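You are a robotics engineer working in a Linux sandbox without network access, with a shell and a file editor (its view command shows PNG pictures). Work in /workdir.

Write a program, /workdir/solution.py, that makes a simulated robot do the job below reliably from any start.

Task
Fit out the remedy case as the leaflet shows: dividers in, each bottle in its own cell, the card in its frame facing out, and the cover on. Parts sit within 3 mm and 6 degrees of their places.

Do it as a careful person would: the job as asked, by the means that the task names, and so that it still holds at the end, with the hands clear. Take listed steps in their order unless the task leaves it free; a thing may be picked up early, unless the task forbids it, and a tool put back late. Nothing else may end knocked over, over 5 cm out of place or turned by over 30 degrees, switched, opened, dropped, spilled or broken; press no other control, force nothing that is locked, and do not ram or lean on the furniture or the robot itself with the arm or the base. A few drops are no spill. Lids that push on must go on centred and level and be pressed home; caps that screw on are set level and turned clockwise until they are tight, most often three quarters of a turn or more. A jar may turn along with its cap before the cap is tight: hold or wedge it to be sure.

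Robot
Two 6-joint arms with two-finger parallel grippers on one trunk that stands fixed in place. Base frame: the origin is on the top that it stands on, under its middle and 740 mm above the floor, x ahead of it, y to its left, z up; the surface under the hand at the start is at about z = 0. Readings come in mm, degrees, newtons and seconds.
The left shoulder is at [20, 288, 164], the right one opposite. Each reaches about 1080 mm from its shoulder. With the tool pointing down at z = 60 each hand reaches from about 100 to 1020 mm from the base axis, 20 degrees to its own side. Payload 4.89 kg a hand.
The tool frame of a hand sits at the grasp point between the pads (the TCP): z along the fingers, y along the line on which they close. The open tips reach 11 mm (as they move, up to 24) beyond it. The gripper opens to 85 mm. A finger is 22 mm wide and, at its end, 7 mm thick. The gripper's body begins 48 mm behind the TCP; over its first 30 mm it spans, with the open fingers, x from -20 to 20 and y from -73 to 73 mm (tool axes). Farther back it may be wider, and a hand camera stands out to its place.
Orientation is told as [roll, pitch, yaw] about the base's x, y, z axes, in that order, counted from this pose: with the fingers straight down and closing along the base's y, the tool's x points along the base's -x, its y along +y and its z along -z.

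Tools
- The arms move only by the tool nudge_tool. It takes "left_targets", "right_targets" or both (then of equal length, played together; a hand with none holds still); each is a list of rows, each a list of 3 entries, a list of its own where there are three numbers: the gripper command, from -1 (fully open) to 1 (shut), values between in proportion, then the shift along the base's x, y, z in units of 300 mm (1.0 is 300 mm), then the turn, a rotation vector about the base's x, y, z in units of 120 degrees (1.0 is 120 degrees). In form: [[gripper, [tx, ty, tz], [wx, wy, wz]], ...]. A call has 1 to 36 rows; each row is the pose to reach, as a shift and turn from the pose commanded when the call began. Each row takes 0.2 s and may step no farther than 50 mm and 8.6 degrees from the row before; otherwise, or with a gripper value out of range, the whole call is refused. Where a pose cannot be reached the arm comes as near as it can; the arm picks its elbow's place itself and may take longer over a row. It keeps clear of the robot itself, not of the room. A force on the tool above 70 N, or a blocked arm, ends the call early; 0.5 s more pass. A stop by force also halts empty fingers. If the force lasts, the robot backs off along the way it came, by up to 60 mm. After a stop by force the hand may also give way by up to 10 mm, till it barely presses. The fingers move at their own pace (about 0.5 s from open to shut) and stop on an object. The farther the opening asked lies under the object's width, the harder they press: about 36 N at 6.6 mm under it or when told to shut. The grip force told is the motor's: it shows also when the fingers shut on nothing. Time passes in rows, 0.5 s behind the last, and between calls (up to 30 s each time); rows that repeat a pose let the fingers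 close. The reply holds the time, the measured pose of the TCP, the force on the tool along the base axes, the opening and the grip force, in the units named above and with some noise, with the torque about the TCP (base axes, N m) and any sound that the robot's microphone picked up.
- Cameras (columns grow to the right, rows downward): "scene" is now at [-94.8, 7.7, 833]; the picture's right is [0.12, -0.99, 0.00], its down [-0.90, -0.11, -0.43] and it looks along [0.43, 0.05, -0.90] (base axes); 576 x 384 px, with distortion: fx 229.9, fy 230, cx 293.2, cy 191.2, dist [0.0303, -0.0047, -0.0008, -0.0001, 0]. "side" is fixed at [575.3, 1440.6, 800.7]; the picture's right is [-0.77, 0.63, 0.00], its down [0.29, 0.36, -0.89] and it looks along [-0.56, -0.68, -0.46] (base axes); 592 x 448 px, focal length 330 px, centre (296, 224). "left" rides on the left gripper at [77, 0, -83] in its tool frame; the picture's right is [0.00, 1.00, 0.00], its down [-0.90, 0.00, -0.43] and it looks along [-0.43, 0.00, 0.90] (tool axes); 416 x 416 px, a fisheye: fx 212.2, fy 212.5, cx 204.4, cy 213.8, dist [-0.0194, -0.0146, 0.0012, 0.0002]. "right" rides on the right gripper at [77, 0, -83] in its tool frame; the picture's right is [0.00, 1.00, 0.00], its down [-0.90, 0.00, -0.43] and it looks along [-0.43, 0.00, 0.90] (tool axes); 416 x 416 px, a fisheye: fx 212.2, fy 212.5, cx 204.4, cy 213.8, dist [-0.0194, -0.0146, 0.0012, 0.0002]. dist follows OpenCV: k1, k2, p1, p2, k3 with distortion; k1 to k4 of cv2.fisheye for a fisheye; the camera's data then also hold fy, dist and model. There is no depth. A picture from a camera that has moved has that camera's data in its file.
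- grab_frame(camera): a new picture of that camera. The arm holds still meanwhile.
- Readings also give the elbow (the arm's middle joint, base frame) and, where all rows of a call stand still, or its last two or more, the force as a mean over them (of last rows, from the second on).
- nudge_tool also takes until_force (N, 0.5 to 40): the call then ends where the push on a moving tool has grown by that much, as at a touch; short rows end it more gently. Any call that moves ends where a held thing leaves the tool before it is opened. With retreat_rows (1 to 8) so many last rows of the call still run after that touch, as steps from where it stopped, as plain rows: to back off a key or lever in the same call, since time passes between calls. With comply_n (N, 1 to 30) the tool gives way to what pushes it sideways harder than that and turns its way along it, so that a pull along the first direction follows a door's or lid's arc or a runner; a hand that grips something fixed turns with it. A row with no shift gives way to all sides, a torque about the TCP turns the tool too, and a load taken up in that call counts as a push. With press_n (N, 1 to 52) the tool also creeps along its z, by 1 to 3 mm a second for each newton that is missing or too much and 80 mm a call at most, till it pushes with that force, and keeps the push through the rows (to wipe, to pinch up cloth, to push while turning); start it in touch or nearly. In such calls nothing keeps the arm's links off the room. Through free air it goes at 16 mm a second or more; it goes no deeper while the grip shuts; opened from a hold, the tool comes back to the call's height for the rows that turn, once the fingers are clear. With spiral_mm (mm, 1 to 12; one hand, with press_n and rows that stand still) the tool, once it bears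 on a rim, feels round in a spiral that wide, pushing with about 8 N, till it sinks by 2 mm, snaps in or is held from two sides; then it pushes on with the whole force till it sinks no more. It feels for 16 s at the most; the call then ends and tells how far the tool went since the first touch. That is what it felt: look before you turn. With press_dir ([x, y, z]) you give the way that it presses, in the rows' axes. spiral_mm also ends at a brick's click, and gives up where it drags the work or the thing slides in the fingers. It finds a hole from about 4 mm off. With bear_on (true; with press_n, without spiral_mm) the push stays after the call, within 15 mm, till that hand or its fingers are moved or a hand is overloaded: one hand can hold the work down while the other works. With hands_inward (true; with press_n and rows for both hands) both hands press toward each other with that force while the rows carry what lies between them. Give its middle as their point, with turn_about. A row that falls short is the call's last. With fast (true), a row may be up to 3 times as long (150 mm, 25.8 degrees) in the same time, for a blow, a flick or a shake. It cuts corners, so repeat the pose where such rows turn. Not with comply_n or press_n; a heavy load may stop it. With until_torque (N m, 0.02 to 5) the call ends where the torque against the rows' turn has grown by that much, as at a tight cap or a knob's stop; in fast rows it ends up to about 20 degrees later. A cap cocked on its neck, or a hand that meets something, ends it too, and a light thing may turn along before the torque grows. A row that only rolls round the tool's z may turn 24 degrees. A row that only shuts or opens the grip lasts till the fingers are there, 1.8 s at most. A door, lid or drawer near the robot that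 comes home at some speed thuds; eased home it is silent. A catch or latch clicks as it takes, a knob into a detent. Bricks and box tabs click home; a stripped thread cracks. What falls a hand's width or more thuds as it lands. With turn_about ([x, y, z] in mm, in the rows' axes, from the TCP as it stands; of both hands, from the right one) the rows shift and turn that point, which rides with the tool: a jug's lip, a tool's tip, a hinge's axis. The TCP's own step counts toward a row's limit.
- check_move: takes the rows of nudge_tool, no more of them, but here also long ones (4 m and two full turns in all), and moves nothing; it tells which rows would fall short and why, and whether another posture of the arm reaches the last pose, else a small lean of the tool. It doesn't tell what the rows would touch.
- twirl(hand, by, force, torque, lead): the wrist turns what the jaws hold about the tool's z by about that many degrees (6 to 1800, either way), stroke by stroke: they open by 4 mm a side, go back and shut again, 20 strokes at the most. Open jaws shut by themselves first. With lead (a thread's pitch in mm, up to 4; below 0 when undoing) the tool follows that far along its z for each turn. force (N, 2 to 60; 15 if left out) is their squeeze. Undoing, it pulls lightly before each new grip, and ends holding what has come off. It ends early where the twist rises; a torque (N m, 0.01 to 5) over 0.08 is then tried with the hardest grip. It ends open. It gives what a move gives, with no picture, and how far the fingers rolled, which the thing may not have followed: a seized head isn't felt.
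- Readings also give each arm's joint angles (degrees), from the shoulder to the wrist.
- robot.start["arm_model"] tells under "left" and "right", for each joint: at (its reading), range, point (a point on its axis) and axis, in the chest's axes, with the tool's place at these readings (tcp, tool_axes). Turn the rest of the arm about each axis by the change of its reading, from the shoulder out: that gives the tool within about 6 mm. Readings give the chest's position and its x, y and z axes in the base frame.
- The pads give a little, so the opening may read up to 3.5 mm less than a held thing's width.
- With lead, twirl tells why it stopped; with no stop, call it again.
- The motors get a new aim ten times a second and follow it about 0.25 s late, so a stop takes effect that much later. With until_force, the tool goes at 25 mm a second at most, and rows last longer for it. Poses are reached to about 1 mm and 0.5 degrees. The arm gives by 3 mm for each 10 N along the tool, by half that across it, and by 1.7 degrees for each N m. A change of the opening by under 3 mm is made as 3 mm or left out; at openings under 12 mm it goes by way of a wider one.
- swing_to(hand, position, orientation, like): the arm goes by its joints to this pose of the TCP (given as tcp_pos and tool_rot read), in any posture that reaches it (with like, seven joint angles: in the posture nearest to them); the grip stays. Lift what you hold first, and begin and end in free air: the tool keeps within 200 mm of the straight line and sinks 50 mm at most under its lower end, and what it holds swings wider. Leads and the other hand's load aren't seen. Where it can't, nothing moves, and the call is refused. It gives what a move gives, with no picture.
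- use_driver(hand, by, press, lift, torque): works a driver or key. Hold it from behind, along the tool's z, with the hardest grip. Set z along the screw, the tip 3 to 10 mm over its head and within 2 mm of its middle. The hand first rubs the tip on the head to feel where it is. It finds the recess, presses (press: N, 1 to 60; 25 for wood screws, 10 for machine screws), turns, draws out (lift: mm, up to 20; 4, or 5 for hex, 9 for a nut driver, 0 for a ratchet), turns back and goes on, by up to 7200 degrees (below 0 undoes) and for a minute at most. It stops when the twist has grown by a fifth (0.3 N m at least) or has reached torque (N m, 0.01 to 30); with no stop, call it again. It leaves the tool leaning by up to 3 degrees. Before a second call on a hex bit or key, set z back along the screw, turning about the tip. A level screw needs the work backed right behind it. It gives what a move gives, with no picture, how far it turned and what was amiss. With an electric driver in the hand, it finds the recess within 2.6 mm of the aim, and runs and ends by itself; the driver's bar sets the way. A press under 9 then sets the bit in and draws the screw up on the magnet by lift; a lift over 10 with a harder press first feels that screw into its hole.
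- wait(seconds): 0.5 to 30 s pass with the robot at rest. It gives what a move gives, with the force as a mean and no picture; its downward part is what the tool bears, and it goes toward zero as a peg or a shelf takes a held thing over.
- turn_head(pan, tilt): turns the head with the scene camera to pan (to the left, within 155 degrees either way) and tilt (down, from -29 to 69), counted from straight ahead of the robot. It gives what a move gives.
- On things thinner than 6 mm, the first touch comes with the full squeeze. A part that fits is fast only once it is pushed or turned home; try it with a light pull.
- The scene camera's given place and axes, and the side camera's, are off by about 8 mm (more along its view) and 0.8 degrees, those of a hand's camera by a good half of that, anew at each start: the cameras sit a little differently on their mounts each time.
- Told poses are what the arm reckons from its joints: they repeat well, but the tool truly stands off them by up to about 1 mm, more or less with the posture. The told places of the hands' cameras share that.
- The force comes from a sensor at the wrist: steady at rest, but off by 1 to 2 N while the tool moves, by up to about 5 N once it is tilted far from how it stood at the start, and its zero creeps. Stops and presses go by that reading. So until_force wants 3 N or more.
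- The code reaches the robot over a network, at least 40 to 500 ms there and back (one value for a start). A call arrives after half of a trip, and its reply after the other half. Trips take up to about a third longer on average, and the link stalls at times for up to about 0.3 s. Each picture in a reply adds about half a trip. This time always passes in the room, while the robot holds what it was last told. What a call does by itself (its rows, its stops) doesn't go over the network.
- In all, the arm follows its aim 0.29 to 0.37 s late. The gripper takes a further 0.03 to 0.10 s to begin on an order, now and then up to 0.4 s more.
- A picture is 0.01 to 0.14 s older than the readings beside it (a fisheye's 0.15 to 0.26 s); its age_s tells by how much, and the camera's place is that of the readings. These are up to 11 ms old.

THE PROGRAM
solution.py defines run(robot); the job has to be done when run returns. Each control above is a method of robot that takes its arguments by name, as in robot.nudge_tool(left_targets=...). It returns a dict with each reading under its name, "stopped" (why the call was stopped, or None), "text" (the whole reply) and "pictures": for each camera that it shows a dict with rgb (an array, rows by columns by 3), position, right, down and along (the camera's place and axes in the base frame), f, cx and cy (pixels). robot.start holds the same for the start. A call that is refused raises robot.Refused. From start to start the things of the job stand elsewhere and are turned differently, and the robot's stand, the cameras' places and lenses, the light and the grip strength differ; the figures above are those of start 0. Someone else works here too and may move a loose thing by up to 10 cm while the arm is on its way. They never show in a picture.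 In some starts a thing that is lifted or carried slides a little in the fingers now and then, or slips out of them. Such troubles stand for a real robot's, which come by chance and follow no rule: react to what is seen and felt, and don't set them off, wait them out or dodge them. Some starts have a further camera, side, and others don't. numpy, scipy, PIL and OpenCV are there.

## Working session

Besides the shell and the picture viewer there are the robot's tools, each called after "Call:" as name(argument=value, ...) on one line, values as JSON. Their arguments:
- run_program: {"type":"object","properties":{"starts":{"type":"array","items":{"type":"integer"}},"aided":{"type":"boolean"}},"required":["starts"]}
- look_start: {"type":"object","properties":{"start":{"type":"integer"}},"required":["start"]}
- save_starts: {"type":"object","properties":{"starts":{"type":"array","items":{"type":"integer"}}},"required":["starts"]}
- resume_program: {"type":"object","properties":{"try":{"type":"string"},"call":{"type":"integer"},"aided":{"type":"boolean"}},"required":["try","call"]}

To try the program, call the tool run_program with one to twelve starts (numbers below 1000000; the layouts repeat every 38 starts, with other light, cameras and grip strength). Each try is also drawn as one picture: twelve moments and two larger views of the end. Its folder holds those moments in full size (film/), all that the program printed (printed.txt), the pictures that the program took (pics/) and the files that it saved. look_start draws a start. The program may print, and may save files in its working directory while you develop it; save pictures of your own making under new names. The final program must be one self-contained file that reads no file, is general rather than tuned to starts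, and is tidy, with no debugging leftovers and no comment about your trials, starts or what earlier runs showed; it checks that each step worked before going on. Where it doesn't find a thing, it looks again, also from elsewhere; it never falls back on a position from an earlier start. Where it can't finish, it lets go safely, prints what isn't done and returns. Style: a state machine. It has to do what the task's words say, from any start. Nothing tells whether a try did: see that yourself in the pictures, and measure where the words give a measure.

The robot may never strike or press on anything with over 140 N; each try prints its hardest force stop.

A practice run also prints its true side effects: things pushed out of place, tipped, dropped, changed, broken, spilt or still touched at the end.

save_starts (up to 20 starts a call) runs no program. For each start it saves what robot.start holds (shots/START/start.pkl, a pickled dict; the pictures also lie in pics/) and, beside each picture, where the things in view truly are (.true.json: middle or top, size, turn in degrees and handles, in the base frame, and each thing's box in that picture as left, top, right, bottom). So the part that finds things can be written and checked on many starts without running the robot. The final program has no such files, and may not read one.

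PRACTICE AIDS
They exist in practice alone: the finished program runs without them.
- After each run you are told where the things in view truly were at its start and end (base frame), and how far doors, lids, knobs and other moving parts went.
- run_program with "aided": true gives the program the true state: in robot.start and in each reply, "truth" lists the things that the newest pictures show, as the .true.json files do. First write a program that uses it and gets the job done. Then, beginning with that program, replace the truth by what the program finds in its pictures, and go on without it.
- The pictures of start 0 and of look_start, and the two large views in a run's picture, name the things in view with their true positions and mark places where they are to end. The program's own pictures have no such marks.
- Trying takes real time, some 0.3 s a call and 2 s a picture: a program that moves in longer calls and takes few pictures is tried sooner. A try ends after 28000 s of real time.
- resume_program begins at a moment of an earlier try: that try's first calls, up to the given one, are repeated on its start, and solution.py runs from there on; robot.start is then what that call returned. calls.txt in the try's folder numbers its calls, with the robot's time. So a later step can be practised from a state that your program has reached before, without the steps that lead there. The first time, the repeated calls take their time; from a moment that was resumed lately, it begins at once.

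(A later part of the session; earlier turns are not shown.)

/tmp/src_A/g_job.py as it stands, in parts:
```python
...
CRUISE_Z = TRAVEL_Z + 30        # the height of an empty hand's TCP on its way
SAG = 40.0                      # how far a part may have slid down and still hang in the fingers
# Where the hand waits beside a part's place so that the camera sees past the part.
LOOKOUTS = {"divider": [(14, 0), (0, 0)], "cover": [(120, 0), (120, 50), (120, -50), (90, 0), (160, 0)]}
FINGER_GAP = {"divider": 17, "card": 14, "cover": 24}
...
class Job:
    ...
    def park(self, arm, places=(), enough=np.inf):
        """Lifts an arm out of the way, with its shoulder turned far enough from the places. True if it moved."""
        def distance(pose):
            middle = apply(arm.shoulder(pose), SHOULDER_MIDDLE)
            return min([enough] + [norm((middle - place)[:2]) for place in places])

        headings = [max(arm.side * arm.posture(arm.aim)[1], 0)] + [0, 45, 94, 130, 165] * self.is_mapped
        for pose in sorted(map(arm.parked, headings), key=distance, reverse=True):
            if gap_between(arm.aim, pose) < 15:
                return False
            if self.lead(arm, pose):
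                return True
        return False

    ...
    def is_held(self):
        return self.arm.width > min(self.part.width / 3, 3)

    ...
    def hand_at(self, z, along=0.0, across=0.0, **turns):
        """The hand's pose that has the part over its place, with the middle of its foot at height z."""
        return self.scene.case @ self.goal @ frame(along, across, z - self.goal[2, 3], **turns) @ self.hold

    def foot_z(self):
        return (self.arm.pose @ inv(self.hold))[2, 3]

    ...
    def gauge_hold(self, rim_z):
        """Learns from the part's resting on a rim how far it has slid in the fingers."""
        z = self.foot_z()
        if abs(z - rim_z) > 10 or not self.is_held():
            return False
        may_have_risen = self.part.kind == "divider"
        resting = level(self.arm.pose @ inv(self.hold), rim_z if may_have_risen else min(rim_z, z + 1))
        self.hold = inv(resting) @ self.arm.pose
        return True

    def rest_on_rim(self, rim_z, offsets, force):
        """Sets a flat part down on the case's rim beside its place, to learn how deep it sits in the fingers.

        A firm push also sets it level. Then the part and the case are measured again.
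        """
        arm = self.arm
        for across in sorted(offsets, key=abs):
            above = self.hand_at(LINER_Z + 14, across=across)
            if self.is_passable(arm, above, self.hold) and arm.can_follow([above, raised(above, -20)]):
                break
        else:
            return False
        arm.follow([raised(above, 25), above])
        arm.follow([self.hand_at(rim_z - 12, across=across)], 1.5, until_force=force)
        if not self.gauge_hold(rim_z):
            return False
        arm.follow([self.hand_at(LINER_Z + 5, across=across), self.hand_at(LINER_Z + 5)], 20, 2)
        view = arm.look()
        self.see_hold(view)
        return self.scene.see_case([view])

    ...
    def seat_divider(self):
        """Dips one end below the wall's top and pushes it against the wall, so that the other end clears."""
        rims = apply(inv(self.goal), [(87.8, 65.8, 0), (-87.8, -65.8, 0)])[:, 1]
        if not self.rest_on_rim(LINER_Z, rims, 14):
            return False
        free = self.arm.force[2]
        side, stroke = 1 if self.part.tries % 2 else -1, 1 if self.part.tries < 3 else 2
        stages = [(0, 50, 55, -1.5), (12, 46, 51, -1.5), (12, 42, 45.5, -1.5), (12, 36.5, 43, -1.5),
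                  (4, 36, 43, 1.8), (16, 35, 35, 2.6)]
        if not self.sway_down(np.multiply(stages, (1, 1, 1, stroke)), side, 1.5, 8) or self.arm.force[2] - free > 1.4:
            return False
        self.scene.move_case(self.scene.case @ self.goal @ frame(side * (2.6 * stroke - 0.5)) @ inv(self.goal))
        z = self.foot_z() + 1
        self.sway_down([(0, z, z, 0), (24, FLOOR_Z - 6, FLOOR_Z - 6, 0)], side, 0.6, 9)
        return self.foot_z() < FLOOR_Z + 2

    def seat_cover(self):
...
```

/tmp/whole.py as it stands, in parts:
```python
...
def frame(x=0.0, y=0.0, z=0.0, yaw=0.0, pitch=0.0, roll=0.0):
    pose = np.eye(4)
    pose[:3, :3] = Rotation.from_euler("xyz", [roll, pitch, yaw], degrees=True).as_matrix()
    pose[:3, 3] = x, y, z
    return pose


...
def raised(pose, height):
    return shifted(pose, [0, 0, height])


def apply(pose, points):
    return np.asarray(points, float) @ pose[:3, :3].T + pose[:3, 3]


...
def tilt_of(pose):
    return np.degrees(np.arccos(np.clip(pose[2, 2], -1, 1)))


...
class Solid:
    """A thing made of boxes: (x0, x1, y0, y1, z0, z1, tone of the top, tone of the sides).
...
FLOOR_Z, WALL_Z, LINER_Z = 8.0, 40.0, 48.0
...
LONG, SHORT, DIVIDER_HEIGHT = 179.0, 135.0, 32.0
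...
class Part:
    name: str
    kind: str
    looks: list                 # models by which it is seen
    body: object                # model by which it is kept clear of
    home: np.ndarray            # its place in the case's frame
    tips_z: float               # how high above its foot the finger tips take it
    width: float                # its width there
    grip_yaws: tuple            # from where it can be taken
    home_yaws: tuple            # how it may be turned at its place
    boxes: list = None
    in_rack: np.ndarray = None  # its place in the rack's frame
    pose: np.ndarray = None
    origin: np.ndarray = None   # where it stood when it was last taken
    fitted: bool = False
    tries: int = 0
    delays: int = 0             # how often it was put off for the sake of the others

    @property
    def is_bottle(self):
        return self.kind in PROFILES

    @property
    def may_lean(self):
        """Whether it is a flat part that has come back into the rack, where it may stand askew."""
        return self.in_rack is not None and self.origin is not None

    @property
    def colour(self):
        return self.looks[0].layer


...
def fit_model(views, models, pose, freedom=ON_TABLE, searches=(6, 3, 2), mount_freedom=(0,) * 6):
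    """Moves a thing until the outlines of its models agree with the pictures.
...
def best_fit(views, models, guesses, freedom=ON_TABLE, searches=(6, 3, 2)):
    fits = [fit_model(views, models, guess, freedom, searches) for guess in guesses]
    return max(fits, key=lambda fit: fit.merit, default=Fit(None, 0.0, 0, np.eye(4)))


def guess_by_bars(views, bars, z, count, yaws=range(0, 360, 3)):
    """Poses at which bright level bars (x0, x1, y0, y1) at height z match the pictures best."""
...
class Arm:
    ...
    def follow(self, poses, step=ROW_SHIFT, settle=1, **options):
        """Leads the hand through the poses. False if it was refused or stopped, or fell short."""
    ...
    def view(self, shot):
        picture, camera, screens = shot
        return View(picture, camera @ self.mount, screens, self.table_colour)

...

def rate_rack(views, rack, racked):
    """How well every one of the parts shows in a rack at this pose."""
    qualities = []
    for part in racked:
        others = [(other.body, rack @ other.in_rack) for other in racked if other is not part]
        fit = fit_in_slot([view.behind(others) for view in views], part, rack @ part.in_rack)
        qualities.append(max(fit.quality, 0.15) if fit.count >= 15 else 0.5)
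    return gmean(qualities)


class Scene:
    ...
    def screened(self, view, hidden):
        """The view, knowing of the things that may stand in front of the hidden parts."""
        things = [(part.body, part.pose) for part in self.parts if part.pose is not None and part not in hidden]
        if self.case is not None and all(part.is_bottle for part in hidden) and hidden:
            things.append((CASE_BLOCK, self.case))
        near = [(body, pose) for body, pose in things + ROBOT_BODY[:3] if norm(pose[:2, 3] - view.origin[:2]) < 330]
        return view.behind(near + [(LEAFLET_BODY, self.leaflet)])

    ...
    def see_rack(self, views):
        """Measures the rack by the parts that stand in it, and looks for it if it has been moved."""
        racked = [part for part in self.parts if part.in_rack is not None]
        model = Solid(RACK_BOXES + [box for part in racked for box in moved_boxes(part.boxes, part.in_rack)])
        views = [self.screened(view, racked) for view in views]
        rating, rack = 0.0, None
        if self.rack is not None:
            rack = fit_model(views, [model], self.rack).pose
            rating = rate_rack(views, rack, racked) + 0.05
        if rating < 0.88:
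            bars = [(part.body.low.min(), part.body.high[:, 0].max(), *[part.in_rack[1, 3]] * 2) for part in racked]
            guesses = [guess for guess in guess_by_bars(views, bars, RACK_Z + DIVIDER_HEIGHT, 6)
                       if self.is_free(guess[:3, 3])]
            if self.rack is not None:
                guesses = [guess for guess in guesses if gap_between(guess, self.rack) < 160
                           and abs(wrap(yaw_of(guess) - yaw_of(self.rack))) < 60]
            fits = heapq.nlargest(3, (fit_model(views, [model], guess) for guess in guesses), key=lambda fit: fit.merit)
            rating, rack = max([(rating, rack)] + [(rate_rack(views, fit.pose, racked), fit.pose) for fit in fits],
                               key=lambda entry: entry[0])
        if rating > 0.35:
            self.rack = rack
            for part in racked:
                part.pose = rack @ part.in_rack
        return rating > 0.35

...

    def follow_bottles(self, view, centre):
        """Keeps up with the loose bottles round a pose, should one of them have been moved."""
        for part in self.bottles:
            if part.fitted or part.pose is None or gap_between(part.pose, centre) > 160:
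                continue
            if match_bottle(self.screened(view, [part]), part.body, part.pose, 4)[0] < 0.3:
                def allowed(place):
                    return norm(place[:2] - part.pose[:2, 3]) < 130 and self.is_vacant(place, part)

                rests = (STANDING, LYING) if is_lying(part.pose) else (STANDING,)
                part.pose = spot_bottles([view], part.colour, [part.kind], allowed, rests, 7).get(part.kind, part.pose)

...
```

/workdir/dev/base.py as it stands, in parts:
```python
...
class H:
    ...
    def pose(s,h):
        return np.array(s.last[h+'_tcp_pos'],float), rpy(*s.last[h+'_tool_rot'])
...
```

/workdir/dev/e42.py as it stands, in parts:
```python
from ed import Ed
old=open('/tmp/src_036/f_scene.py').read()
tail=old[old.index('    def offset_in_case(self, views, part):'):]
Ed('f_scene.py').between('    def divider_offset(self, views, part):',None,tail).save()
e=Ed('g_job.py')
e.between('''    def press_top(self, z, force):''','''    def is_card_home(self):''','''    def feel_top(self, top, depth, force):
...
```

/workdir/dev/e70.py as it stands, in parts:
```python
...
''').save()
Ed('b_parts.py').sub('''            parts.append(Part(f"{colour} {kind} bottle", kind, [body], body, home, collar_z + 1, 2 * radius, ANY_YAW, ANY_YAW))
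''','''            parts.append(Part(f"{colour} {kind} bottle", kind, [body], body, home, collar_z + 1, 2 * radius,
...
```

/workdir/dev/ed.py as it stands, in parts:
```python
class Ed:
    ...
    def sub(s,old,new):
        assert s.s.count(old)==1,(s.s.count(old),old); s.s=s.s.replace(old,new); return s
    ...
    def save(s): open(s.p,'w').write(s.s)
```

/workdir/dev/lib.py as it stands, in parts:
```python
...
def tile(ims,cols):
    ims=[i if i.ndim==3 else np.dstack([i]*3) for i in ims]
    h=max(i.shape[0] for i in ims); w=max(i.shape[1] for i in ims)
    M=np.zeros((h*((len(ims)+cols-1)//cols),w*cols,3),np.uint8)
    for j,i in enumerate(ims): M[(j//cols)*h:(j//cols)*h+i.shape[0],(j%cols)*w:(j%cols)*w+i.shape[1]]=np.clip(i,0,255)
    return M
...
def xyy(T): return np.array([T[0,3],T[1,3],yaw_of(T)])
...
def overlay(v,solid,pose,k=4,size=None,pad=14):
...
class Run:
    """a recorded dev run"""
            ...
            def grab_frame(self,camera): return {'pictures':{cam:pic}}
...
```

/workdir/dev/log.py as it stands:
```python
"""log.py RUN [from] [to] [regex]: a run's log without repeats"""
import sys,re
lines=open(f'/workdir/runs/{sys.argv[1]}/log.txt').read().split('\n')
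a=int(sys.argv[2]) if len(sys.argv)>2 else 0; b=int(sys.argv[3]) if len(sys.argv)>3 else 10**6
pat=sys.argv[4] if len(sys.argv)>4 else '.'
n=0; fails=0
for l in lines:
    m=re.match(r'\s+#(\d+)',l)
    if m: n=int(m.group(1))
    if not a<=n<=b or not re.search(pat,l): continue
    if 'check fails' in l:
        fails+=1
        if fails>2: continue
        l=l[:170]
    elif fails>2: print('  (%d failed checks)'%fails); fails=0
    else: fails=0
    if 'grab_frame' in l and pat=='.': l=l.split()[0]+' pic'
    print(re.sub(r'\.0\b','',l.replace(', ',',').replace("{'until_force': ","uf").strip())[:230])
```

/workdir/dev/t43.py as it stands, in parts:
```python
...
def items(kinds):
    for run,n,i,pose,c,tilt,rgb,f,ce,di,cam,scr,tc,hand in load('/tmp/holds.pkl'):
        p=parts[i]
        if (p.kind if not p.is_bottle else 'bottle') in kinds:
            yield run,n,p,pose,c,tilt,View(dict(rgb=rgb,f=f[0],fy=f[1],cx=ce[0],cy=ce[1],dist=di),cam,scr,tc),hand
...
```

```bash
cd /workdir; python3 dev/log.py 040_start1002 56 81 | grep -v '^fit \(fit_in\|nlarg\)' | cut -c1-170; cat > solution.py <<'E'
def run(robot):
    s = robot.start
    print({k: v for k, v in s.items() if k.startswith("left") or k in ("stopped", "time_s")})
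    r = robot.grab_frame(camera="left")
    print([t for t in r["truth"] if "long" in t["name"] or "case" in t["name"]][:3])
E
```

```text
#56 pic
fit see_rack q 0.93 n 387 at [291.4,410.1,0,0,0,-68.1] moved [-1.8,0.2,0,0,0,0.2]
GRASP long divider 1
#57 118s l rows 5  pos [355.2,444.1,72.6] rot [-0.1,31.1,111.6] F [1.1,0.9,-1] T [-0.18,0.1,-0.11] w 21.2
#58 120s l rows 7 uf6} pos [355,444.6,43.4] rot [-0.1,31,111.7] F [0.8,0.8,-1.1] T [-0.19,0.09,-0.08] w 21.2
#59 122s l rows 3  pos [354.9,444.6,43.5] rot [-0.1,31,111.7] F [0.3,0.5,-0.7] T [-0.19,0.11,-0.05] w 4
#60 pic
held long divider [2.9,-0.6,-23.3] tilt 0
fit see_hold q 0.83 n 92 at [358.6,436.4,6,0.1,0,-68.5] moved [0.3,0.4,-0,0,0,-0.2]
CARRY long divider 1
#61 125s l rows 10  pos [354.9,444.7,167.7] rot [-0.1,31,111.7] F [0.7,0.1,-1.7] T [-0.13,0.04,-0.06] w 4
#63 131s l rows 21  pos [250.7,198.5,167.4] rot [-0.1,30.8,-16.6] F [-2,-1.2,1.9] T [0.12,-0.35,-0.13] w 4
#64 pic
held long divider [3.2,-0,-23] tilt 0
fit see_case q 0.93 n 336 at [222.2,182.6,0,0,0,-16.7] moved [0.3,-0.7,0,0,0,0]
INSERT long divider 1
#66 133s l rows 4  pos [249.7,243.9,100.1] rot [-0.1,30.8,-16.5] F [-2.3,-1.4,2.3] T [0.12,-0.42,-0.15] w 4
#67 137s l rows 19 uf14} pos [249.9,243.7,85.4] rot [-0.1,31.1,-16.6] F [-2,-1.8,2.7] T [0.19,-0.36,-0.17] w 4 STOP stopped in row 14 (left hand): the force on the tool c
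#68 139s l rows 6  pos [237.3,201.1,89.8] rot [0.1,31.1,-16.1] F [-2.4,-1.2,2.4] T [0.11,-0.44,-0.15] w 4
#69 pic
held long divider [2.4,0.2,-22.8] tilt 0
fit see_hold q 0.83 n 90 at [229.1,203.4,52.4,-0.2,-0,163.7] moved [-0.6,-0.2,0,0,0,0.1]
fit see_hold q 0.82 n 92 at [229.1,203.4,52.4,-0.2,-0,163.7] moved [-0.6,-0.2,0,-0,0,0]
fit see_case q 0.92 n 364 at [222.7,182.9,0,0,0,-16.6] moved [0.5,0.5,0,0,0,0.1]
#70 141s l rows 2  pos [238,201.3,90] rot [0.3,29.5,-16] F [-2.5,-1.1,1.8] T [0.11,-0.41,-0.12] w 4
#71 149s l rows 36 uf8} pos [237.4,201.4,77.4] rot [0,28.9,-16.6] F [-2.5,-1.3,2] T [0.13,-0.43,-0.13] w 4
#72 154s l rows 22 uf8} pos [235,202.3,72.2] rot [0.1,30.9,-16.3] F [-2.4,-0.9,2.1] T [0.17,-0.41,-0.18] w 4
TRUTH walnut remedy case [221,179,24] yaw -16 -> [220,181,24] yaw -16 tilt 0
#73 155s l rows 2  pos [235.2,202.6,73.2] rot [0.1,30.9,-16.3] F [-2.5,-1.3,2.2] T [0.14,-0.47,-0.17] w 4
#74 161s l rows 26 uf9} pos [235.7,202.5,45.5] rot [0.1,31.1,-16.3] F [-2.4,-1.8,2.9] T [0.15,-0.37,-0.12] w 4 STOP stopped in row 23 (left hand): the force on the tool c
RELEASE long divider 1
#75 162s l rows 3  pos [235.4,203.5,45.4] rot [0.1,31,-16.3] F [-2.9,-1.6,2.5] T [0.17,-0.5,-0.16] w 16.8
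#76 164s l rows 6  pos [235.1,203.6,159.2] rot [0.1,31,-16.3] F [-2.9,-1.9,1.8] T [0.2,-0.48,-0.2] w 16.8
CHECK long divider 1
#77 pic
fit see_case q 0.91 n 327 at [220.4,182.9,0,0,0,-16.7] moved [-0.1,-0.6,0,0,0,-0]
fit offset_in_case q 0.92 n 100 at [226.8,204.4,8,0,0,-16.7] moved [-0.1,0.4,0,0,0,-0]
#78 167s l rows 3  pos [235.1,203.7,160.3] rot [0.1,31,-16.3] F [-2.6,-1.7,1.8] T [0.18,-0.43,-0.18] w 0
#79 168s l rows 3  pos [235.6,203.5,110.6] rot [0.1,31.1,-16.3] F [-2.5,-1.9,2.8] T [0.17,-0.48,-0.19] w 0
#80 173s l rows 18 uf6} pos [235.6,203.4,65.8] rot [0.1,31.1,-16.3] F [-2.5,-1.4,3.8] T [0.13,-0.42,-0.15] w 0
#81 174s l rows 4  pos [235.4,203.3,169.5] rot [0.1,31,-16.3] F [-2.3,-1.5,1.8] T [0.15,-0.37,-0.18] w 0
```

Call:
resume_program(try="039_start1002", call=74, aided=true)

```text
start 1002: the program ran to its end; ended at 164 s after 1 calls; force stops 0; side effects: case long1 is still touched; picture: runs/041_start1002/film.png
truly, at the start (base frame, mm): walnut remedy case middle [221.0, 180.0, 24.0], turned -16.0 degrees; long divider middle [324.0, 422.0, 22.0], turned -68.0 degrees; long divider middle [358.0, 436.0, 22.0], turned -68.0 degrees; short divider middle [224.0, 381.0, 22.0], turned -68.0 degrees; short divider middle [258.0, 395.0, 22.0], turned -68.0 degrees; short divider middle [291.0, 409.0, 22.0], turned -68.0 degrees; yarrow dropper bottle middle [408.0, -93.0, 52.0], turned -75.0 degrees; arnica dropper bottle middle [417.0, -2.0, 52.0], turned -108.0 degrees; valerian dropper bottle middle [253.0, -1.0, 52.0], turned 169.0 degrees; nettle dropper bottle middle [362.0, -155.0, 52.0], turned 101.0 degrees; sage spray bottle middle [593.0, -131.0, 47.0], turned 7.0 degrees; chamomile spray bottle middle [408.0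, -232.0, 47.0], turned 21.0 degrees; hawthorn spray bottle middle [56.0, -120.0, 47.0], turned 79.0 degrees; juniper spray bottle middle [547.0, 1.0, 47.0], turned -2.0 degrees; skullcap pill bottle middle [463.0, -117.0, 35.0], turned -87.0 degrees; fennel pill bottle middle [527.0, -115.0, 35.0], turned 78.0 degrees
truly, at the end (base frame, mm): walnut remedy case middle [217.0, 181.0, 24.0], turned -16.0 degrees; long divider middle [325.0, 422.0, 22.0], turned -68.0 degrees; long divider middle [223.0, 206.0, 24.0], turned 164.0 degrees; short divider middle [225.0, 382.0, 22.0], turned -68.0 degrees; short divider middle [258.0, 395.0, 22.0], turned -68.0 degrees; short divider middle [291.0, 409.0, 22.0], turned -68.0 degrees; yarrow dropper bottle middle [408.0, -93.0, 52.0], turned -75.0 degrees; arnica dropper bottle middle [417.0, -2.0, 52.0], turned -108.0 degrees; valerian dropper bottle middle [253.0, -1.0, 52.0], turned 169.0 degrees; nettle dropper bottle middle [362.0, -155.0, 52.0], turned 101.0 degrees; sage spray bottle middle [593.0, -131.0, 47.0], turned 7.0 degrees; chamomile spray bottle middle [408.0, -232.0, 47.0], turned 21.0 degrees; hawthorn spray bottle middle [56.0, -120.0, 47.0], turned 79.0 degrees; juniper spray bottle middle [547.0, 1.0, 47.0], turned -2.0 degrees; skullcap pill bottle middle [463.0, -117.0, 35.0], turned -87.0 degrees; fennel pill bottle middle [527.0, -115.0, 35.0], turned 78.0 degrees
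{'stopped': "stopped in row 13 (left hand): the force on the tool changed by as much as was asked; the commanded pose now lies on the row's line, as far along as the tool got", 'time_s': 163.6, 'left_tcp_pos': [235.3, 202.2, 61.1], 'left_tool_rot': [-0.1, 31.0, -16.4], 'left_contact_force': [-1.9, -1.3, 3.5], 'left_wrist_torque': [0.12, -0.35, -0.14], 'left_grip_width': 4.0, 'left_grip_force': 38.0, 'left_joint angles': [20.4, -0.8, 0.0, 134.2, 102.4, 87.9, 3.4], 'left_elbow': [52.1, 416.1, 589.0], "left joints allow a turn about the tool's z of": [170.0, -170.0]}
[{'name': 'walnut remedy case', 'centre': [217.0, 181.0, 24.0], 'size': [192.0, 156.0, 48.0], 'yaw': -16.0, 'tilt': 0, 'foot_top_z': [0.0, 48.0]}, {'name': 'long divider', 'centre': [325.0, 422.0, 22.0], 'size': [179.0, 4.0, 32.0], 'yaw': -68.0, 'tilt': 0, 'foot_top_z': [6.0, 38.0]}, {'name': 'long divider', 'centre': [223.0, 206.0, 24.0], 'size': [179.0, 4.0, 32.0], 'yaw': 164.0, 'tilt': 0, 'foot_top_z': [8.0, 40.0]}]
```

```bash
cd /workdir/dev; cat > t_e.py <<'E'
from ed import Ed
e=Ed('g_job.py')
e.sub('''        if abs(z - rim_z) > 10 or not self.is_held():''','''        if not -10 < z - rim_z < MOST_SLIDE or not self.is_held():''')
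e.sub('''        arm.follow([raised(above, 25), above])
''','''        arm.follow([raised(above, 25), self.hand_at(rim_z + MOST_SLIDE, across=across)])
''')
e.sub('''        """Dips one end below the wall's top and pushes it against the wall, so that the other end clears."""''',
'''        """Dips one end below the wall's top and pushes it against the wall, so that the other end clears.

        Once it is in its slots it may be let go; whether it is all the way down is checked afterwards.
        """''')
e.sub('''        return self.foot_z() < FLOOR_Z + 2
''','''        return True
''')
e.sub('''SAG = 40.0                      # how far a part may have slid down and still hang in the fingers
''','''SAG = 40.0                      # how far a part may have slid down and still hang in the fingers
MOST_SLIDE = 24.0               # the same for a part that can still be put in
''')
e.save()
E
python3 t_e.py; cd ..; python3 dev/log.py 038_start104 385 470 | grep -v '^fit \(fit_in\|nlarg\|see_case\)' | grep -v ' rows \|pic$' | cut -c1-170 | head -40; cat > dev/t_a.py <<'E'
from lib import *
r=Run('038_start104')
for n,name,b in r.states:
    if n>385:
        st=pickle.loads(b); p=st['parts'][13]['pose']; print(n,name,None if p is None else (p[:3,3],round(tilt_of(p))), st['scene']['case'][:2,3])
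E
cd dev; python3 t_a.py | head -24; python3 log.py 030_start55 60 82 | grep -v '^fit \(fit_in\|nlarg\|see_case\)' | cut -c1-190
```

```text
TRUTH skullcap pill bottle [154,113,165] yaw 166 -> [269,70,44] yaw -98 tilt 176
TRUTH skullcap pill bottle [269,70,44] yaw -98 -> [270,68,43] yaw -98 tilt 180
RECOVER blue pill bottle
CHECK blue pill bottle
fit offset_in_case q 0.00 n 54 at [265.8,110.9,8,0,0,-86.7] moved [0,0,0,0,0,-0]
CHOOSE
SEARCH blue pill bottle
CHOOSE
APPROACH blue pill bottle
SEARCH blue pill bottle
cpu 6.4
CHOOSE
APPROACH blue pill bottle
SEARCH blue pill bottle
390 recover (array([153.99, 113.2 , 130.  ]), 0) [316.79  47.41]
392 check (array([269.37, 111.  ,   8.  ]), 0) [316.79  47.41]
393 choose None [315.93  46.45]
393 search None [315.93  46.45]
422 choose (array([  8.91, 205.17,   0.  ]), 0) [316.05  47.39]
422 approach (array([  8.91, 205.17,   0.  ]), 0) [316.05  47.39]
428 search None [316.05  47.39]
456 choose (array([ 44.5 , 181.93,   0.  ]), 0) [315.84  47.56]
456 approach (array([ 44.5 , 181.93,   0.  ]), 0) [315.84  47.56]
462 search None [315.84  47.56]
490 choose (array([ 92.24, 175.74,   0.  ]), 0) [315.82  47.39]
490 approach (array([ 92.24, 175.74,   0.  ]), 0) [315.82  47.39]
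496 search None [315.82  47.39]
524 choose (array([  45.81, -183.02,    0.  ]), 0) [315.99  47.42]
524 approach (array([  45.81, -183.02,    0.  ]), 0) [315.99  47.42]
528 search None [315.99  47.42]
556 choose (array([ 48.35, 187.8 ,   0.  ]), 0) [315.8   47.49]
556 approach (array([ 48.35, 187.8 ,   0.  ]), 0) [315.8   47.49]
562 search None [315.8   47.49]
590 choose (array([100.23, 188.5 ,   0.  ]), 0) [315.65  47.4 ]
590 approach (array([100.23, 188.5 ,   0.  ]), 0) [315.65  47.4 ]
596 search None [315.65  47.4 ]
624 choose (array([  6.76, 203.  ,   0.  ]), 0) [316.02  47.41]
624 approach (array([  6.76, 203.  ,   0.  ]), 0) [316.02  47.41]
#60 pic
held long divider [3.5,0,-22.3] tilt 0
INSERT long divider 1
#62 132s l rows 4  pos [349.5,141.6,99.4] rot [0.1,31.1,92.5] F [0.6,0.1,0.4] T [0.06,0.02,0] w 4
#63 136s l rows 19 uf14} pos [350.3,142,85.2] rot [0.1,31,92.6] F [0.7,-0.1,1.5] T [0.02,0.03,-0.02] w 4 STOP stopped in row 15 (left hand): the force on the tool changed by as much as was a
#64 138s l rows 6  pos [305.7,139.4,90] rot [0.1,31,93.1] F [0.9,0.1,0.9] T [0.1,0.04,-0.03] w 4
#65 pic
held long divider [3.6,-0.9,-22.4] tilt 0
fit see_hold q 0.77 n 150 at [306.2,131.2,52.8,0,0,-87.3] moved [-0.4,0.2,0,0,0,-0.1]
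fit see_hold q 0.78 n 148 at [306.2,131.2,52.8,0,0,-87.3] moved [-0.4,0.2,0,0,0,-0.1]
#66 140s l rows 2  pos [305.9,139.1,90.1] rot [-0.1,29.1,93] F [0.7,-0.3,0.9] T [0.12,0.03,-0.01] w 4
#67 148s l rows 36 uf8} pos [306.3,139.7,77.1] rot [-0.1,29.1,93.1] F [0.7,-0.2,0.6] T [0.1,0.05,0.01] w 4
#68 153s l rows 22 uf8} pos [305.8,136.8,71.9] rot [0.3,30.8,93.1] F [0.6,0.3,0.5] T [0.04,0.03,-0.03] w 4
TRUTH walnut remedy case [281,129,24] yaw -87 -> [280,127,24] yaw -87 tilt 0
#69 154s l rows 2  pos [305.9,136.8,72.8] rot [0.3,30.8,93.1] F [0.7,-0.2,0.8] T [0.13,0.06,-0.03] w 4
#70 156s l rows 26 uf14} pos [305.4,137.1,65.7] rot [0.1,31.3,92.9] F [0.6,-0.3,1.7] T [0.07,0.01,-0.02] w 0 STOP stopped in row 6 (left hand): the held thing left the tool; the commanded po
#71 157s l rows 2  pos [305.4,137.2,66.4] rot [0,31.2,92.9] F [1.2,0.5,1.3] T [0.07,0.08,-0.05] w 0 STOP stopped in row 2 (left hand): the held thing left the tool; the commanded pose is now
#72 160s l rows 26 uf14} pos [305.7,137.4,65.5] rot [0,31.2,92.9] F [1.9,0.7,2.8] T [0.1,0.05,-0.03] w 0 STOP stopped in row 7 (left hand): the force on the tool changed by as much as was as
#73 161s l rows 2  pos [304.5,137.4,65.6] rot [0.2,30.8,93] F [0.8,-0.5,1.2] T [0.09,0.03,0] w 0
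#74 163s l rows 26 uf14} pos [305,137.2,65.6] rot [0.2,31.1,93] F [1.5,-0.7,3.6] T [0.05,0.03,-0.03] w 0 STOP stopped in row 8 (left hand): the force on the tool changed by as much as was as
RECOVER long divider 1
#75 165s l rows 3  pos [303.9,137.4,64.4] rot [0.2,31,93] F [1.1,-0.4,0.7] T [0.14,0.07,-0.05] w 20.8
#76 167s l rows 4  pos [303.4,137.5,158.8] rot [0.2,31,93] F [0.9,0,0.4] T [0.06,0.06,-0.05] w 20.8
CHOOSE
SEARCH long divider 1
#78 171s l rows 16  pos [329.9,280,329.6] rot [-0.1,10,0] F [0.1,0,0.3] T [0.01,0,0.01] w 20.8
#79 pic
#81 174s l rows 7  pos [470.8,279.4,300.2] rot [-0.2,-0.2,0] F [-0.2,0.4,0.6] T [-0.09,-0.04,0.01] w 20.8
#82 pic
```

```bash
cd /workdir/dev; rm -rf /tmp/src_B; cp -r ../src /tmp/src_B; cat > t_e.py <<'E'
from ed import Ed
e=Ed('b_parts.py')
e.sub('''    width: float                # its width there
''','''    grip_width: float           # its width there
''')
e.sub('''    fitted: bool = False
''','''    fitted: bool = False
    is_flat: bool = False       # whether it is a divider that has fallen over and is taken by its edges
''')
e.sub('''    @property
    def may_lean(self):''','''    @property
    def width(self):
        return DIVIDER_HEIGHT if self.is_flat else self.grip_width

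    @property
    def half_length(self):
        return self.body.high[:, 0].max()

    @property
    def may_lean(self):''')
e.sub('''        return self.in_rack is not None and self.origin is not None
''','''        return self.in_rack is not None and self.origin is not None and not self.is_flat
''')
e.save()
e=Ed('f_scene.py')
e.sub('''(part.body.low.min(), part.body.high[:, 0].max(), *[part.in_rack[1, 3]] * 2)''','''(-part.half_length, part.half_length, *[part.in_rack[1, 3]] * 2)''')
e.sub('''def rate_rack(''','''def fit_flat(views, part, middles):
    """Fits a divider that has fallen over, given guesses of its middle. Its slots may point either way."""
    model = Solid([(*box[:6], 5, 5) for box in part.boxes])
    guesses = [middle @ frame(yaw=yaw) @ frame(z=-DIVIDER_HEIGHT / 2) for middle in middles for yaw in (0,)]
    fit = best_fit(views, [model], guesses, (15,) * 6, (9, 6, 3, 2))
    turned = fit.pose @ frame(z=DIVIDER_HEIGHT, pitch=180)
    return best_fit(views, [model], [fit.pose, turned], (4,) * 6, (3, 2))


def rate_rack(''')
e.sub('''    def follow_bottles(''','''    def see_flat(self, views, part):
        """Looks for a divider that lies on the table, on the rack or on the case."""
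        views = [self.screened(view, [part]) for view in views]
        bars = [(-part.half_length, part.half_length, y, y) for y in (-12, 12)]
        middles = [raised(guess, z) @ frame(roll=90) for z in (2, 18, 46)
                   for guess in guess_by_bars(views, bars, z, 3, range(0, 180, 3))]
        fit = fit_flat(views, part, middles)
        if fit.merit > 0.45 and tilt_of(fit.pose) > 45:
            part.pose = fit.pose

    def follow_bottles(''')
e.save()
E
python3 t_e.py; cat > t_a.py <<'E'
from lib import *
import whole
r=Run('038_start107')
for ns in ([91,94,97,100,105,108,111,114],[126,129,132,135,140,143,146,149]):
    ns=[n for n in range(ns[0],ns[-1]+3) if r.rec[n][0]=='grab_frame'][:8]
    job=r.job(ns[0]); views=[r.view(n,job) for n in ns]; part=job.scene.parts[1]; part.pose=None
    t=time.time()
    vs=[job.scene.screened(v,[part]) for v in views]
    bars=[(-part.half_length,part.half_length,y,y) for y in (-12,12)]
    for z in (2,18,46):
        print(z,[xyy(g) for g in guess_by_bars(vs,bars,z,3,range(0,180,3))])
    print(time.time()-t); t=time.time()
    f0=whole.fit_model
    def f(*a,**k):
        x=f0(*a,**k); print('  q %.2f n %d'%(x.quality,x.count), apply(x.pose,[0,0,16]), round(tilt_of(x.pose)), x.pose[:3,0],x.pose[:3,2]); return x
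    whole.fit_model=f
    job.scene.see_flat(views,part); print(time.time()-t, part.pose is not None and apply(part.pose,[0,0,16]))
    whole.fit_model=f0
E
python3 t_a.py
```

```text
2 [array([287.99, 360.  , 114.  ]), array([167.99,  87.5 ,  87.  ]), array([475.49, 207.5 ,  90.  ])]
18 [array([277.99, 355.  , 117.  ]), array([265.49, 375.  , 111.  ]), array([ 497.99, -585.  ,  144.  ])]
46 [array([ 495.49, -575.  ,  141.  ]), array([287.99, 345.  , 114.  ]), array([277.99, 332.5 , 111.  ])]
5.596256732940674
  q 0.39 n 572 [282.29 353.27  36.11] 98 [-0.4   0.92 -0.02] [ 0.91  0.39 -0.14]
  q 0.28 n 819 [177.28  89.95  42.33] 78 [ 0.08  1.   -0.02] [ 0.97 -0.07  0.21]
  q 0.19 n 640 [472.41 203.36   9.1 ] 81 [-0.18  0.98  0.02] [0.97 0.18 0.15]
  q 0.36 n 630 [282.37 352.52  35.13] 90 [-0.4   0.92  0.  ] [0.92 0.4  0.01]
  q 0.36 n 521 [272.25 374.65  33.73] 89 [-0.4   0.92 -0.01] [0.92 0.4  0.02]
  q 0.35 n 378 [ 498.03 -581.79   28.88] 103 [-0.79  0.61  0.11] [ 0.57  0.79 -0.23]
  q 0.30 n 412 [ 500.15 -579.5    38.6 ] 101 [-0.8   0.59  0.04] [ 0.58  0.79 -0.19]
  q 0.39 n 589 [282.27 353.52  36.77] 93 [-0.41  0.91 -0.05] [ 0.91  0.4  -0.05]
  q 0.32 n 558 [276.55 350.82  48.1 ] 98 [-0.35  0.9  -0.26] [ 0.94  0.32 -0.14]
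  q 0.37 n 631 [282.7  352.95  36.95] 98 [-0.4   0.92 -0.01] [ 0.91  0.39 -0.14]
  q 0.41 n 610 [282.77 352.63  36.72] 82 [ 0.4  -0.92  0.02] [-0.91 -0.39  0.14]
10.819432020187378 False
2 [array([276.56, 355.74, 114.  ]), array([366.56,  53.24,  87.  ]), array([514.06, 500.74,  93.  ])]
18 [array([281.56, 355.74, 114.  ]), array([474.06, 210.74,  90.  ]), array([364.06,  78.24,  87.  ])]
46 [array([274.06, 343.24, 111.  ]), array([306.56, 358.24, 114.  ]), array([359.06,  53.24,  87.  ])]
4.862215280532837
  q 0.39 n 600 [282.21 354.55  28.7 ] 82 [-0.4   0.92 -0.02] [0.9  0.4  0.15]
  q 0.37 n 152 [365.25  50.52   5.14] 89 [0.03 1.   0.03] [ 1.   -0.03  0.01]
  q 0.34 n 396 [512.5 497.2   6.1] 78 [-0.02  0.99 -0.12] [0.98 0.04 0.2 ]
  q 0.44 n 651 [282.86 354.3   30.01] 85 [-0.4   0.92 -0.  ] [0.91 0.4  0.09]
  q 0.18 n 637 [475.45 216.76  22.83] 123 [-0.21  0.98  0.02] [ 0.82  0.19 -0.55]
  q 0.31 n 280 [365.96  88.39  11.73] 89 [0.02 1.   0.09] [ 1.   -0.03  0.01]
  q 0.29 n 580 [277.52 355.91  42.01] 103 [-0.37  0.88 -0.3 ] [ 0.92  0.31 -0.23]
  q 0.23 n 585 [308.16 366.03  32.42] 77 [-0.3   0.91 -0.29] [0.9  0.37 0.23]
  q 0.36 n 172 [358.19  56.29  54.16] 90 [ 0.04  1.   -0.01] [ 1.   -0.04  0.  ]
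  q 0.42 n 642 [282.89 354.22  29.99] 89 [-0.4   0.92  0.  ] [0.92 0.4  0.02]
  q 0.49 n 641 [282.82 354.64  30.34] 90 [ 0.4  -0.92  0.01] [-0.92 -0.4   0.  ]
7.646228790283203 [282.82 354.64  30.34]
```

```bash
cd /workdir/dev; cat > t_a.py <<'E'
from lib import *
import whole
r=Run('038_start107')
ns=[91,94,97,120,123]
job=r.job(120); views=[r.view(n,job) for n in ns]; part=job.scene.parts[1]; part.pose=None
vs=[job.scene.screened(v,[part]) for v in views]
model = Solid([(*box[:6], 5, 5) for box in part.boxes])
T=frame(285,355,20,-66,roll=90)@frame(z=-16)
for name,sub in (('far',vs[:3]),('near',vs[3:])):
  for P in (T,T@frame(z=32,pitch=180)):
    for s in ((2,),(3,2),(9,6,3,2)):
        x=fit_model(sub,[model],P,(4,)*6,s); print(name,s,'q %.2f n %d'%(x.quality,x.count), apply(x.pose,[0,0,16]), round(tilt_of(x.pose)), x.pose[:3,0],x.pose[:3,2])
save(tile([overlay(v,model,T,k) for v,k in zip(vs,(7,7,7,4,4))],5),'/workdir/v/b107.png')
E
python3 t_a.py
```

```text
far (2,) q 0.33 n 294 [287.95 356.02  19.11] 90 [ 0.4  -0.92 -0.01] [-0.92 -0.4   0.01]
far (3, 2) q 0.73 n 292 [286.1  362.44  15.12] 93 [ 0.39 -0.92 -0.02] [-0.92 -0.39 -0.04]
far (9, 6, 3, 2) q 0.75 n 284 [283.63 368.62  16.4 ] 91 [ 0.39 -0.92 -0.03] [-0.92 -0.39 -0.02]
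far (2,) q 0.32 n 295 [287.65 356.81  18.5 ] 91 [-0.4   0.92  0.02] [ 0.92  0.4  -0.01]
far (3, 2) q 0.64 n 299 [286.31 362.17  15.2 ] 90 [-0.39  0.92  0.01] [ 0.92  0.39 -0.01]
far (9, 6, 3, 2) q 0.74 n 276 [282.5  371.14  15.72] 90 [-0.39  0.92  0.02] [ 0.92  0.39 -0.01]
near (2,) q 0.11 n 301 [286.84 356.14  21.82] 90 [ 0.4  -0.92 -0.02] [-0.92 -0.4   0.  ]
near (3, 2) q 0.29 n 299 [288.61 353.96  17.19] 89 [ 0.4  -0.92 -0.01] [-0.92 -0.4   0.01]
near (9, 6, 3, 2) q 0.58 n 308 [290.43 351.05  13.02] 94 [ 0.4  -0.92  0.01] [-0.92 -0.4  -0.07]
near (2,) q 0.10 n 303 [286.27 356.56  22.48] 89 [-0.41  0.91  0.03] [0.91 0.41 0.02]
near (3, 2) q 0.25 n 298 [288.11 354.74  18.99] 90 [-0.4   0.92  0.02] [ 0.92  0.4  -0.  ]
near (9, 6, 3, 2) q 0.52 n 298 [290.23 351.97  13.58] 89 [-0.4   0.92 -0.02] [0.92 0.4  0.02]
```

View /workdir/v/b107.png

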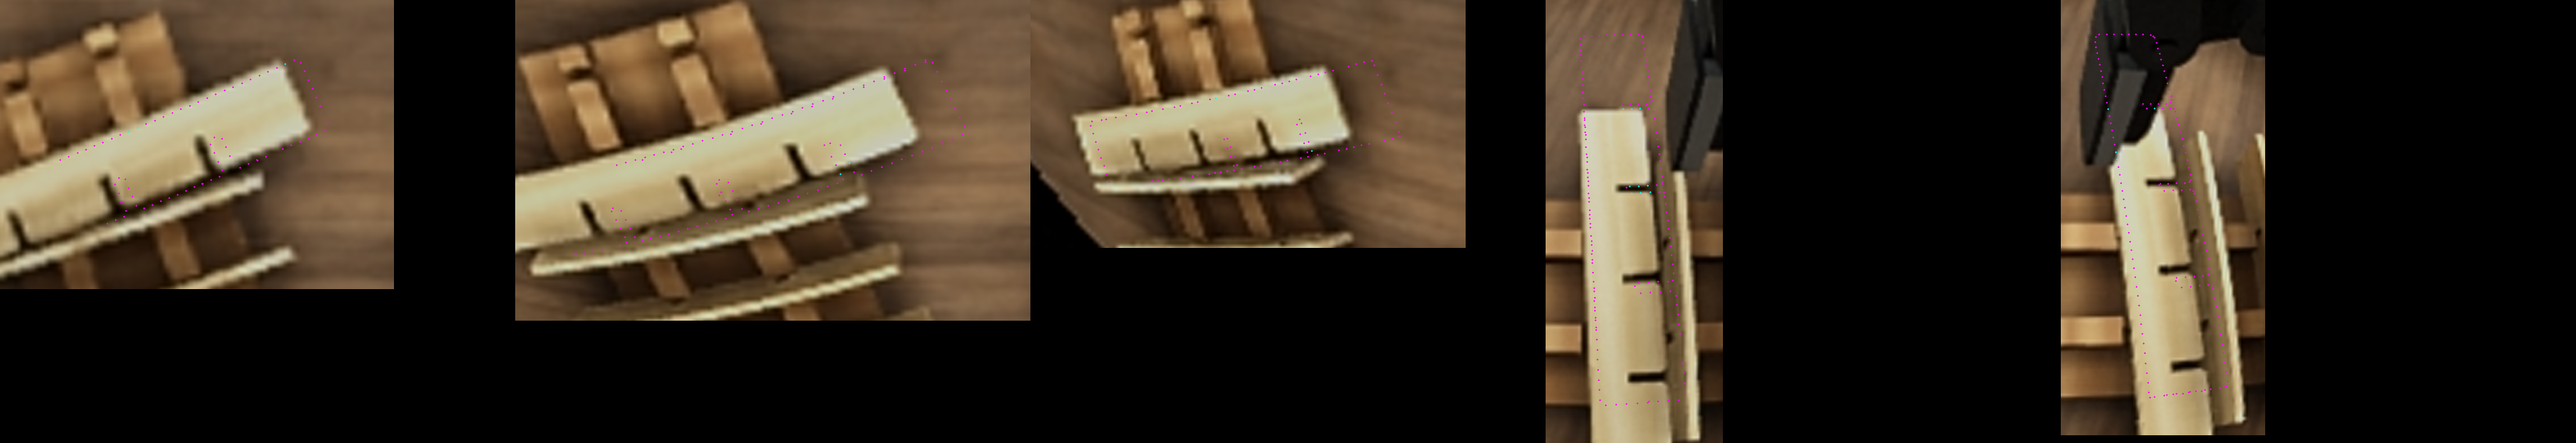

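```bash
cd /workdir/dev; cat > t_a.py <<'E'
from lib import *
import whole
r=Run('038_start107')
def trace():
    f0=whole.fit_model
    def f(*a,**k):
        x=f0(*a,**k); print('  q %.2f n %d'%(x.quality,x.count), apply(x.pose,[0,0,16]), round(tilt_of(x.pose)), x.pose[:3,0],x.pose[:3,2]); return x
    whole.fit_model=f
trace()
for ns in ([91,114],[126,149],[120,121]):
    ns=[n for n in range(ns[0],ns[-1]+3) if r.rec[n][0]=='grab_frame'][:8]
    job=r.job(ns[0]); views=[r.view(n) for n in ns]; part=job.scene.parts[1]; part.pose=None
    t=time.time()
    job.scene.see_flat(views,part); print(time.time()-t, part.pose is not None and apply(part.pose,[0,0,16]))
E
python3 t_a.py
```

```text
  q 0.81 n 575 [285.9  356.03  20.86] 87 [-0.4   0.92 -0.01] [0.92 0.4  0.06]
  q 0.35 n 425 [ 475.6  -536.7    70.99] 84 [-0.76  0.31 -0.57] [0.31 0.95 0.1 ]
  q 0.39 n 286 [ 149.17 -539.94   -5.46] 96 [-0.06  0.99  0.09] [ 0.99  0.07 -0.1 ]
  q 0.82 n 578 [285.95 355.99  20.99] 89 [-0.4   0.92 -0.01] [0.92 0.4  0.01]
  q 0.56 n 268 [499.76 208.13  18.54] 130 [ 0.06  0.97 -0.24] [ 0.73 -0.2  -0.65]
  q 0.81 n 572 [285.89 356.08  20.85] 87 [-0.4   0.92 -0.01] [0.92 0.4  0.05]
  q 0.82 n 571 [286.   355.93  21.14] 90 [-0.4   0.92 -0.01] [0.92 0.4  0.  ]
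  q 0.60 n 890 [254.12  75.63  46.61] 86 [0.09 1.   0.01] [ 0.99 -0.1   0.06]
  q 0.36 n 423 [ 474.1  -534.82   72.84] 87 [-0.76  0.3  -0.58] [0.33 0.94 0.05]
  q 0.82 n 575 [285.95 355.95  21.06] 89 [-0.4   0.92 -0.01] [0.92 0.4  0.01]
  q 0.92 n 587 [286.01 355.79  21.11] 90 [ 0.4  -0.92  0.01] [-0.92 -0.4  -0.  ]
9.297548294067383 [286.01 355.79  21.11]
  q 0.82 n 648 [285.68 356.01  20.6 ] 86 [-0.4   0.92 -0.01] [0.91 0.4  0.08]
  q 0.44 n 534 [ 208.44 -365.84    1.66] 95 [ 0.03  1.   -0.  ] [ 1.   -0.03 -0.08]
  q 0.94 n 365 [132.49  87.25  34.49] 20 [0.11 0.99 0.03] [ 0.33 -0.06  0.94]
  q 0.82 n 649 [285.69 356.01  20.61] 86 [-0.4   0.92 -0.01] [0.91 0.4  0.07]
  q 0.24 n 456 [485.71 211.27  20.47] 137 [-0.13  0.98 -0.15] [ 0.68 -0.02 -0.74]
  q 0.33 n 451 [ 470.56 -552.82   46.65] 94 [-0.77  0.62 -0.17] [ 0.63  0.77 -0.06]
  q 0.81 n 649 [285.75 355.92  20.83] 90 [-0.4   0.92 -0.01] [0.92 0.4  0.  ]
  q 0.60 n 914 [254.27  75.54  47.03] 90 [0.1  1.   0.01] [ 1.   -0.1  -0.01]
  q 0.52 n 573 [498.72 210.62  18.74] 24 [ 0.  1. -0.] [0.4  0.   0.92]
  q 0.94 n 367 [132.64  87.21  34.94] 19 [0.11 0.99 0.03] [ 0.33 -0.06  0.94]
  q 0.93 n 374 [131.98  87.31  33.05] 160 [-0.1  -0.99 -0.02] [-0.34  0.05 -0.94]
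9.659100532531738 False
  q 0.77 n 274 [285.12 355.36  21.5 ] 87 [-0.4   0.92  0.  ] [0.92 0.39 0.06]
  q 0.50 n 247 [271.82 349.98  28.76] 128 [-0.35  0.94  0.01] [ 0.73  0.28 -0.62]
  q 0.27 n 200 [285.46 303.74  12.68] 99 [-0.17  0.99  0.04] [ 0.97  0.17 -0.17]
  q 0.77 n 274 [285.12 355.38  21.55] 87 [-0.4   0.92  0.  ] [0.92 0.39 0.05]
  q 0.33 n 243 [274.91 352.05  22.9 ] 99 [-0.26  0.97 -0.01] [ 0.95  0.25 -0.16]
  q 0.28 n 202 [286.1  308.86  21.04] 100 [-0.18  0.98 -0.04] [ 0.97  0.17 -0.17]
  q 0.22 n 279 [281.98 352.57  53.  ] 91 [-0.39  0.91 -0.09] [ 0.92  0.39 -0.01]
  q 0.24 n 260 [310.64 368.94  54.52] 80 [-0.44  0.81  0.39] [0.9  0.4  0.18]
  q 0.16 n 130 [293.58 247.52  31.55] 103 [-0.13  0.99 -0.01] [ 0.97  0.13 -0.22]
  q 0.77 n 275 [285.12 355.38  21.56] 87 [-0.4   0.92  0.  ] [0.92 0.39 0.06]
  q 0.98 n 280 [285.18 355.28  21.76] 94 [ 0.4  -0.92  0.  ] [-0.92 -0.4  -0.06]
2.6674885749816895 [285.18 355.28  21.76]
```

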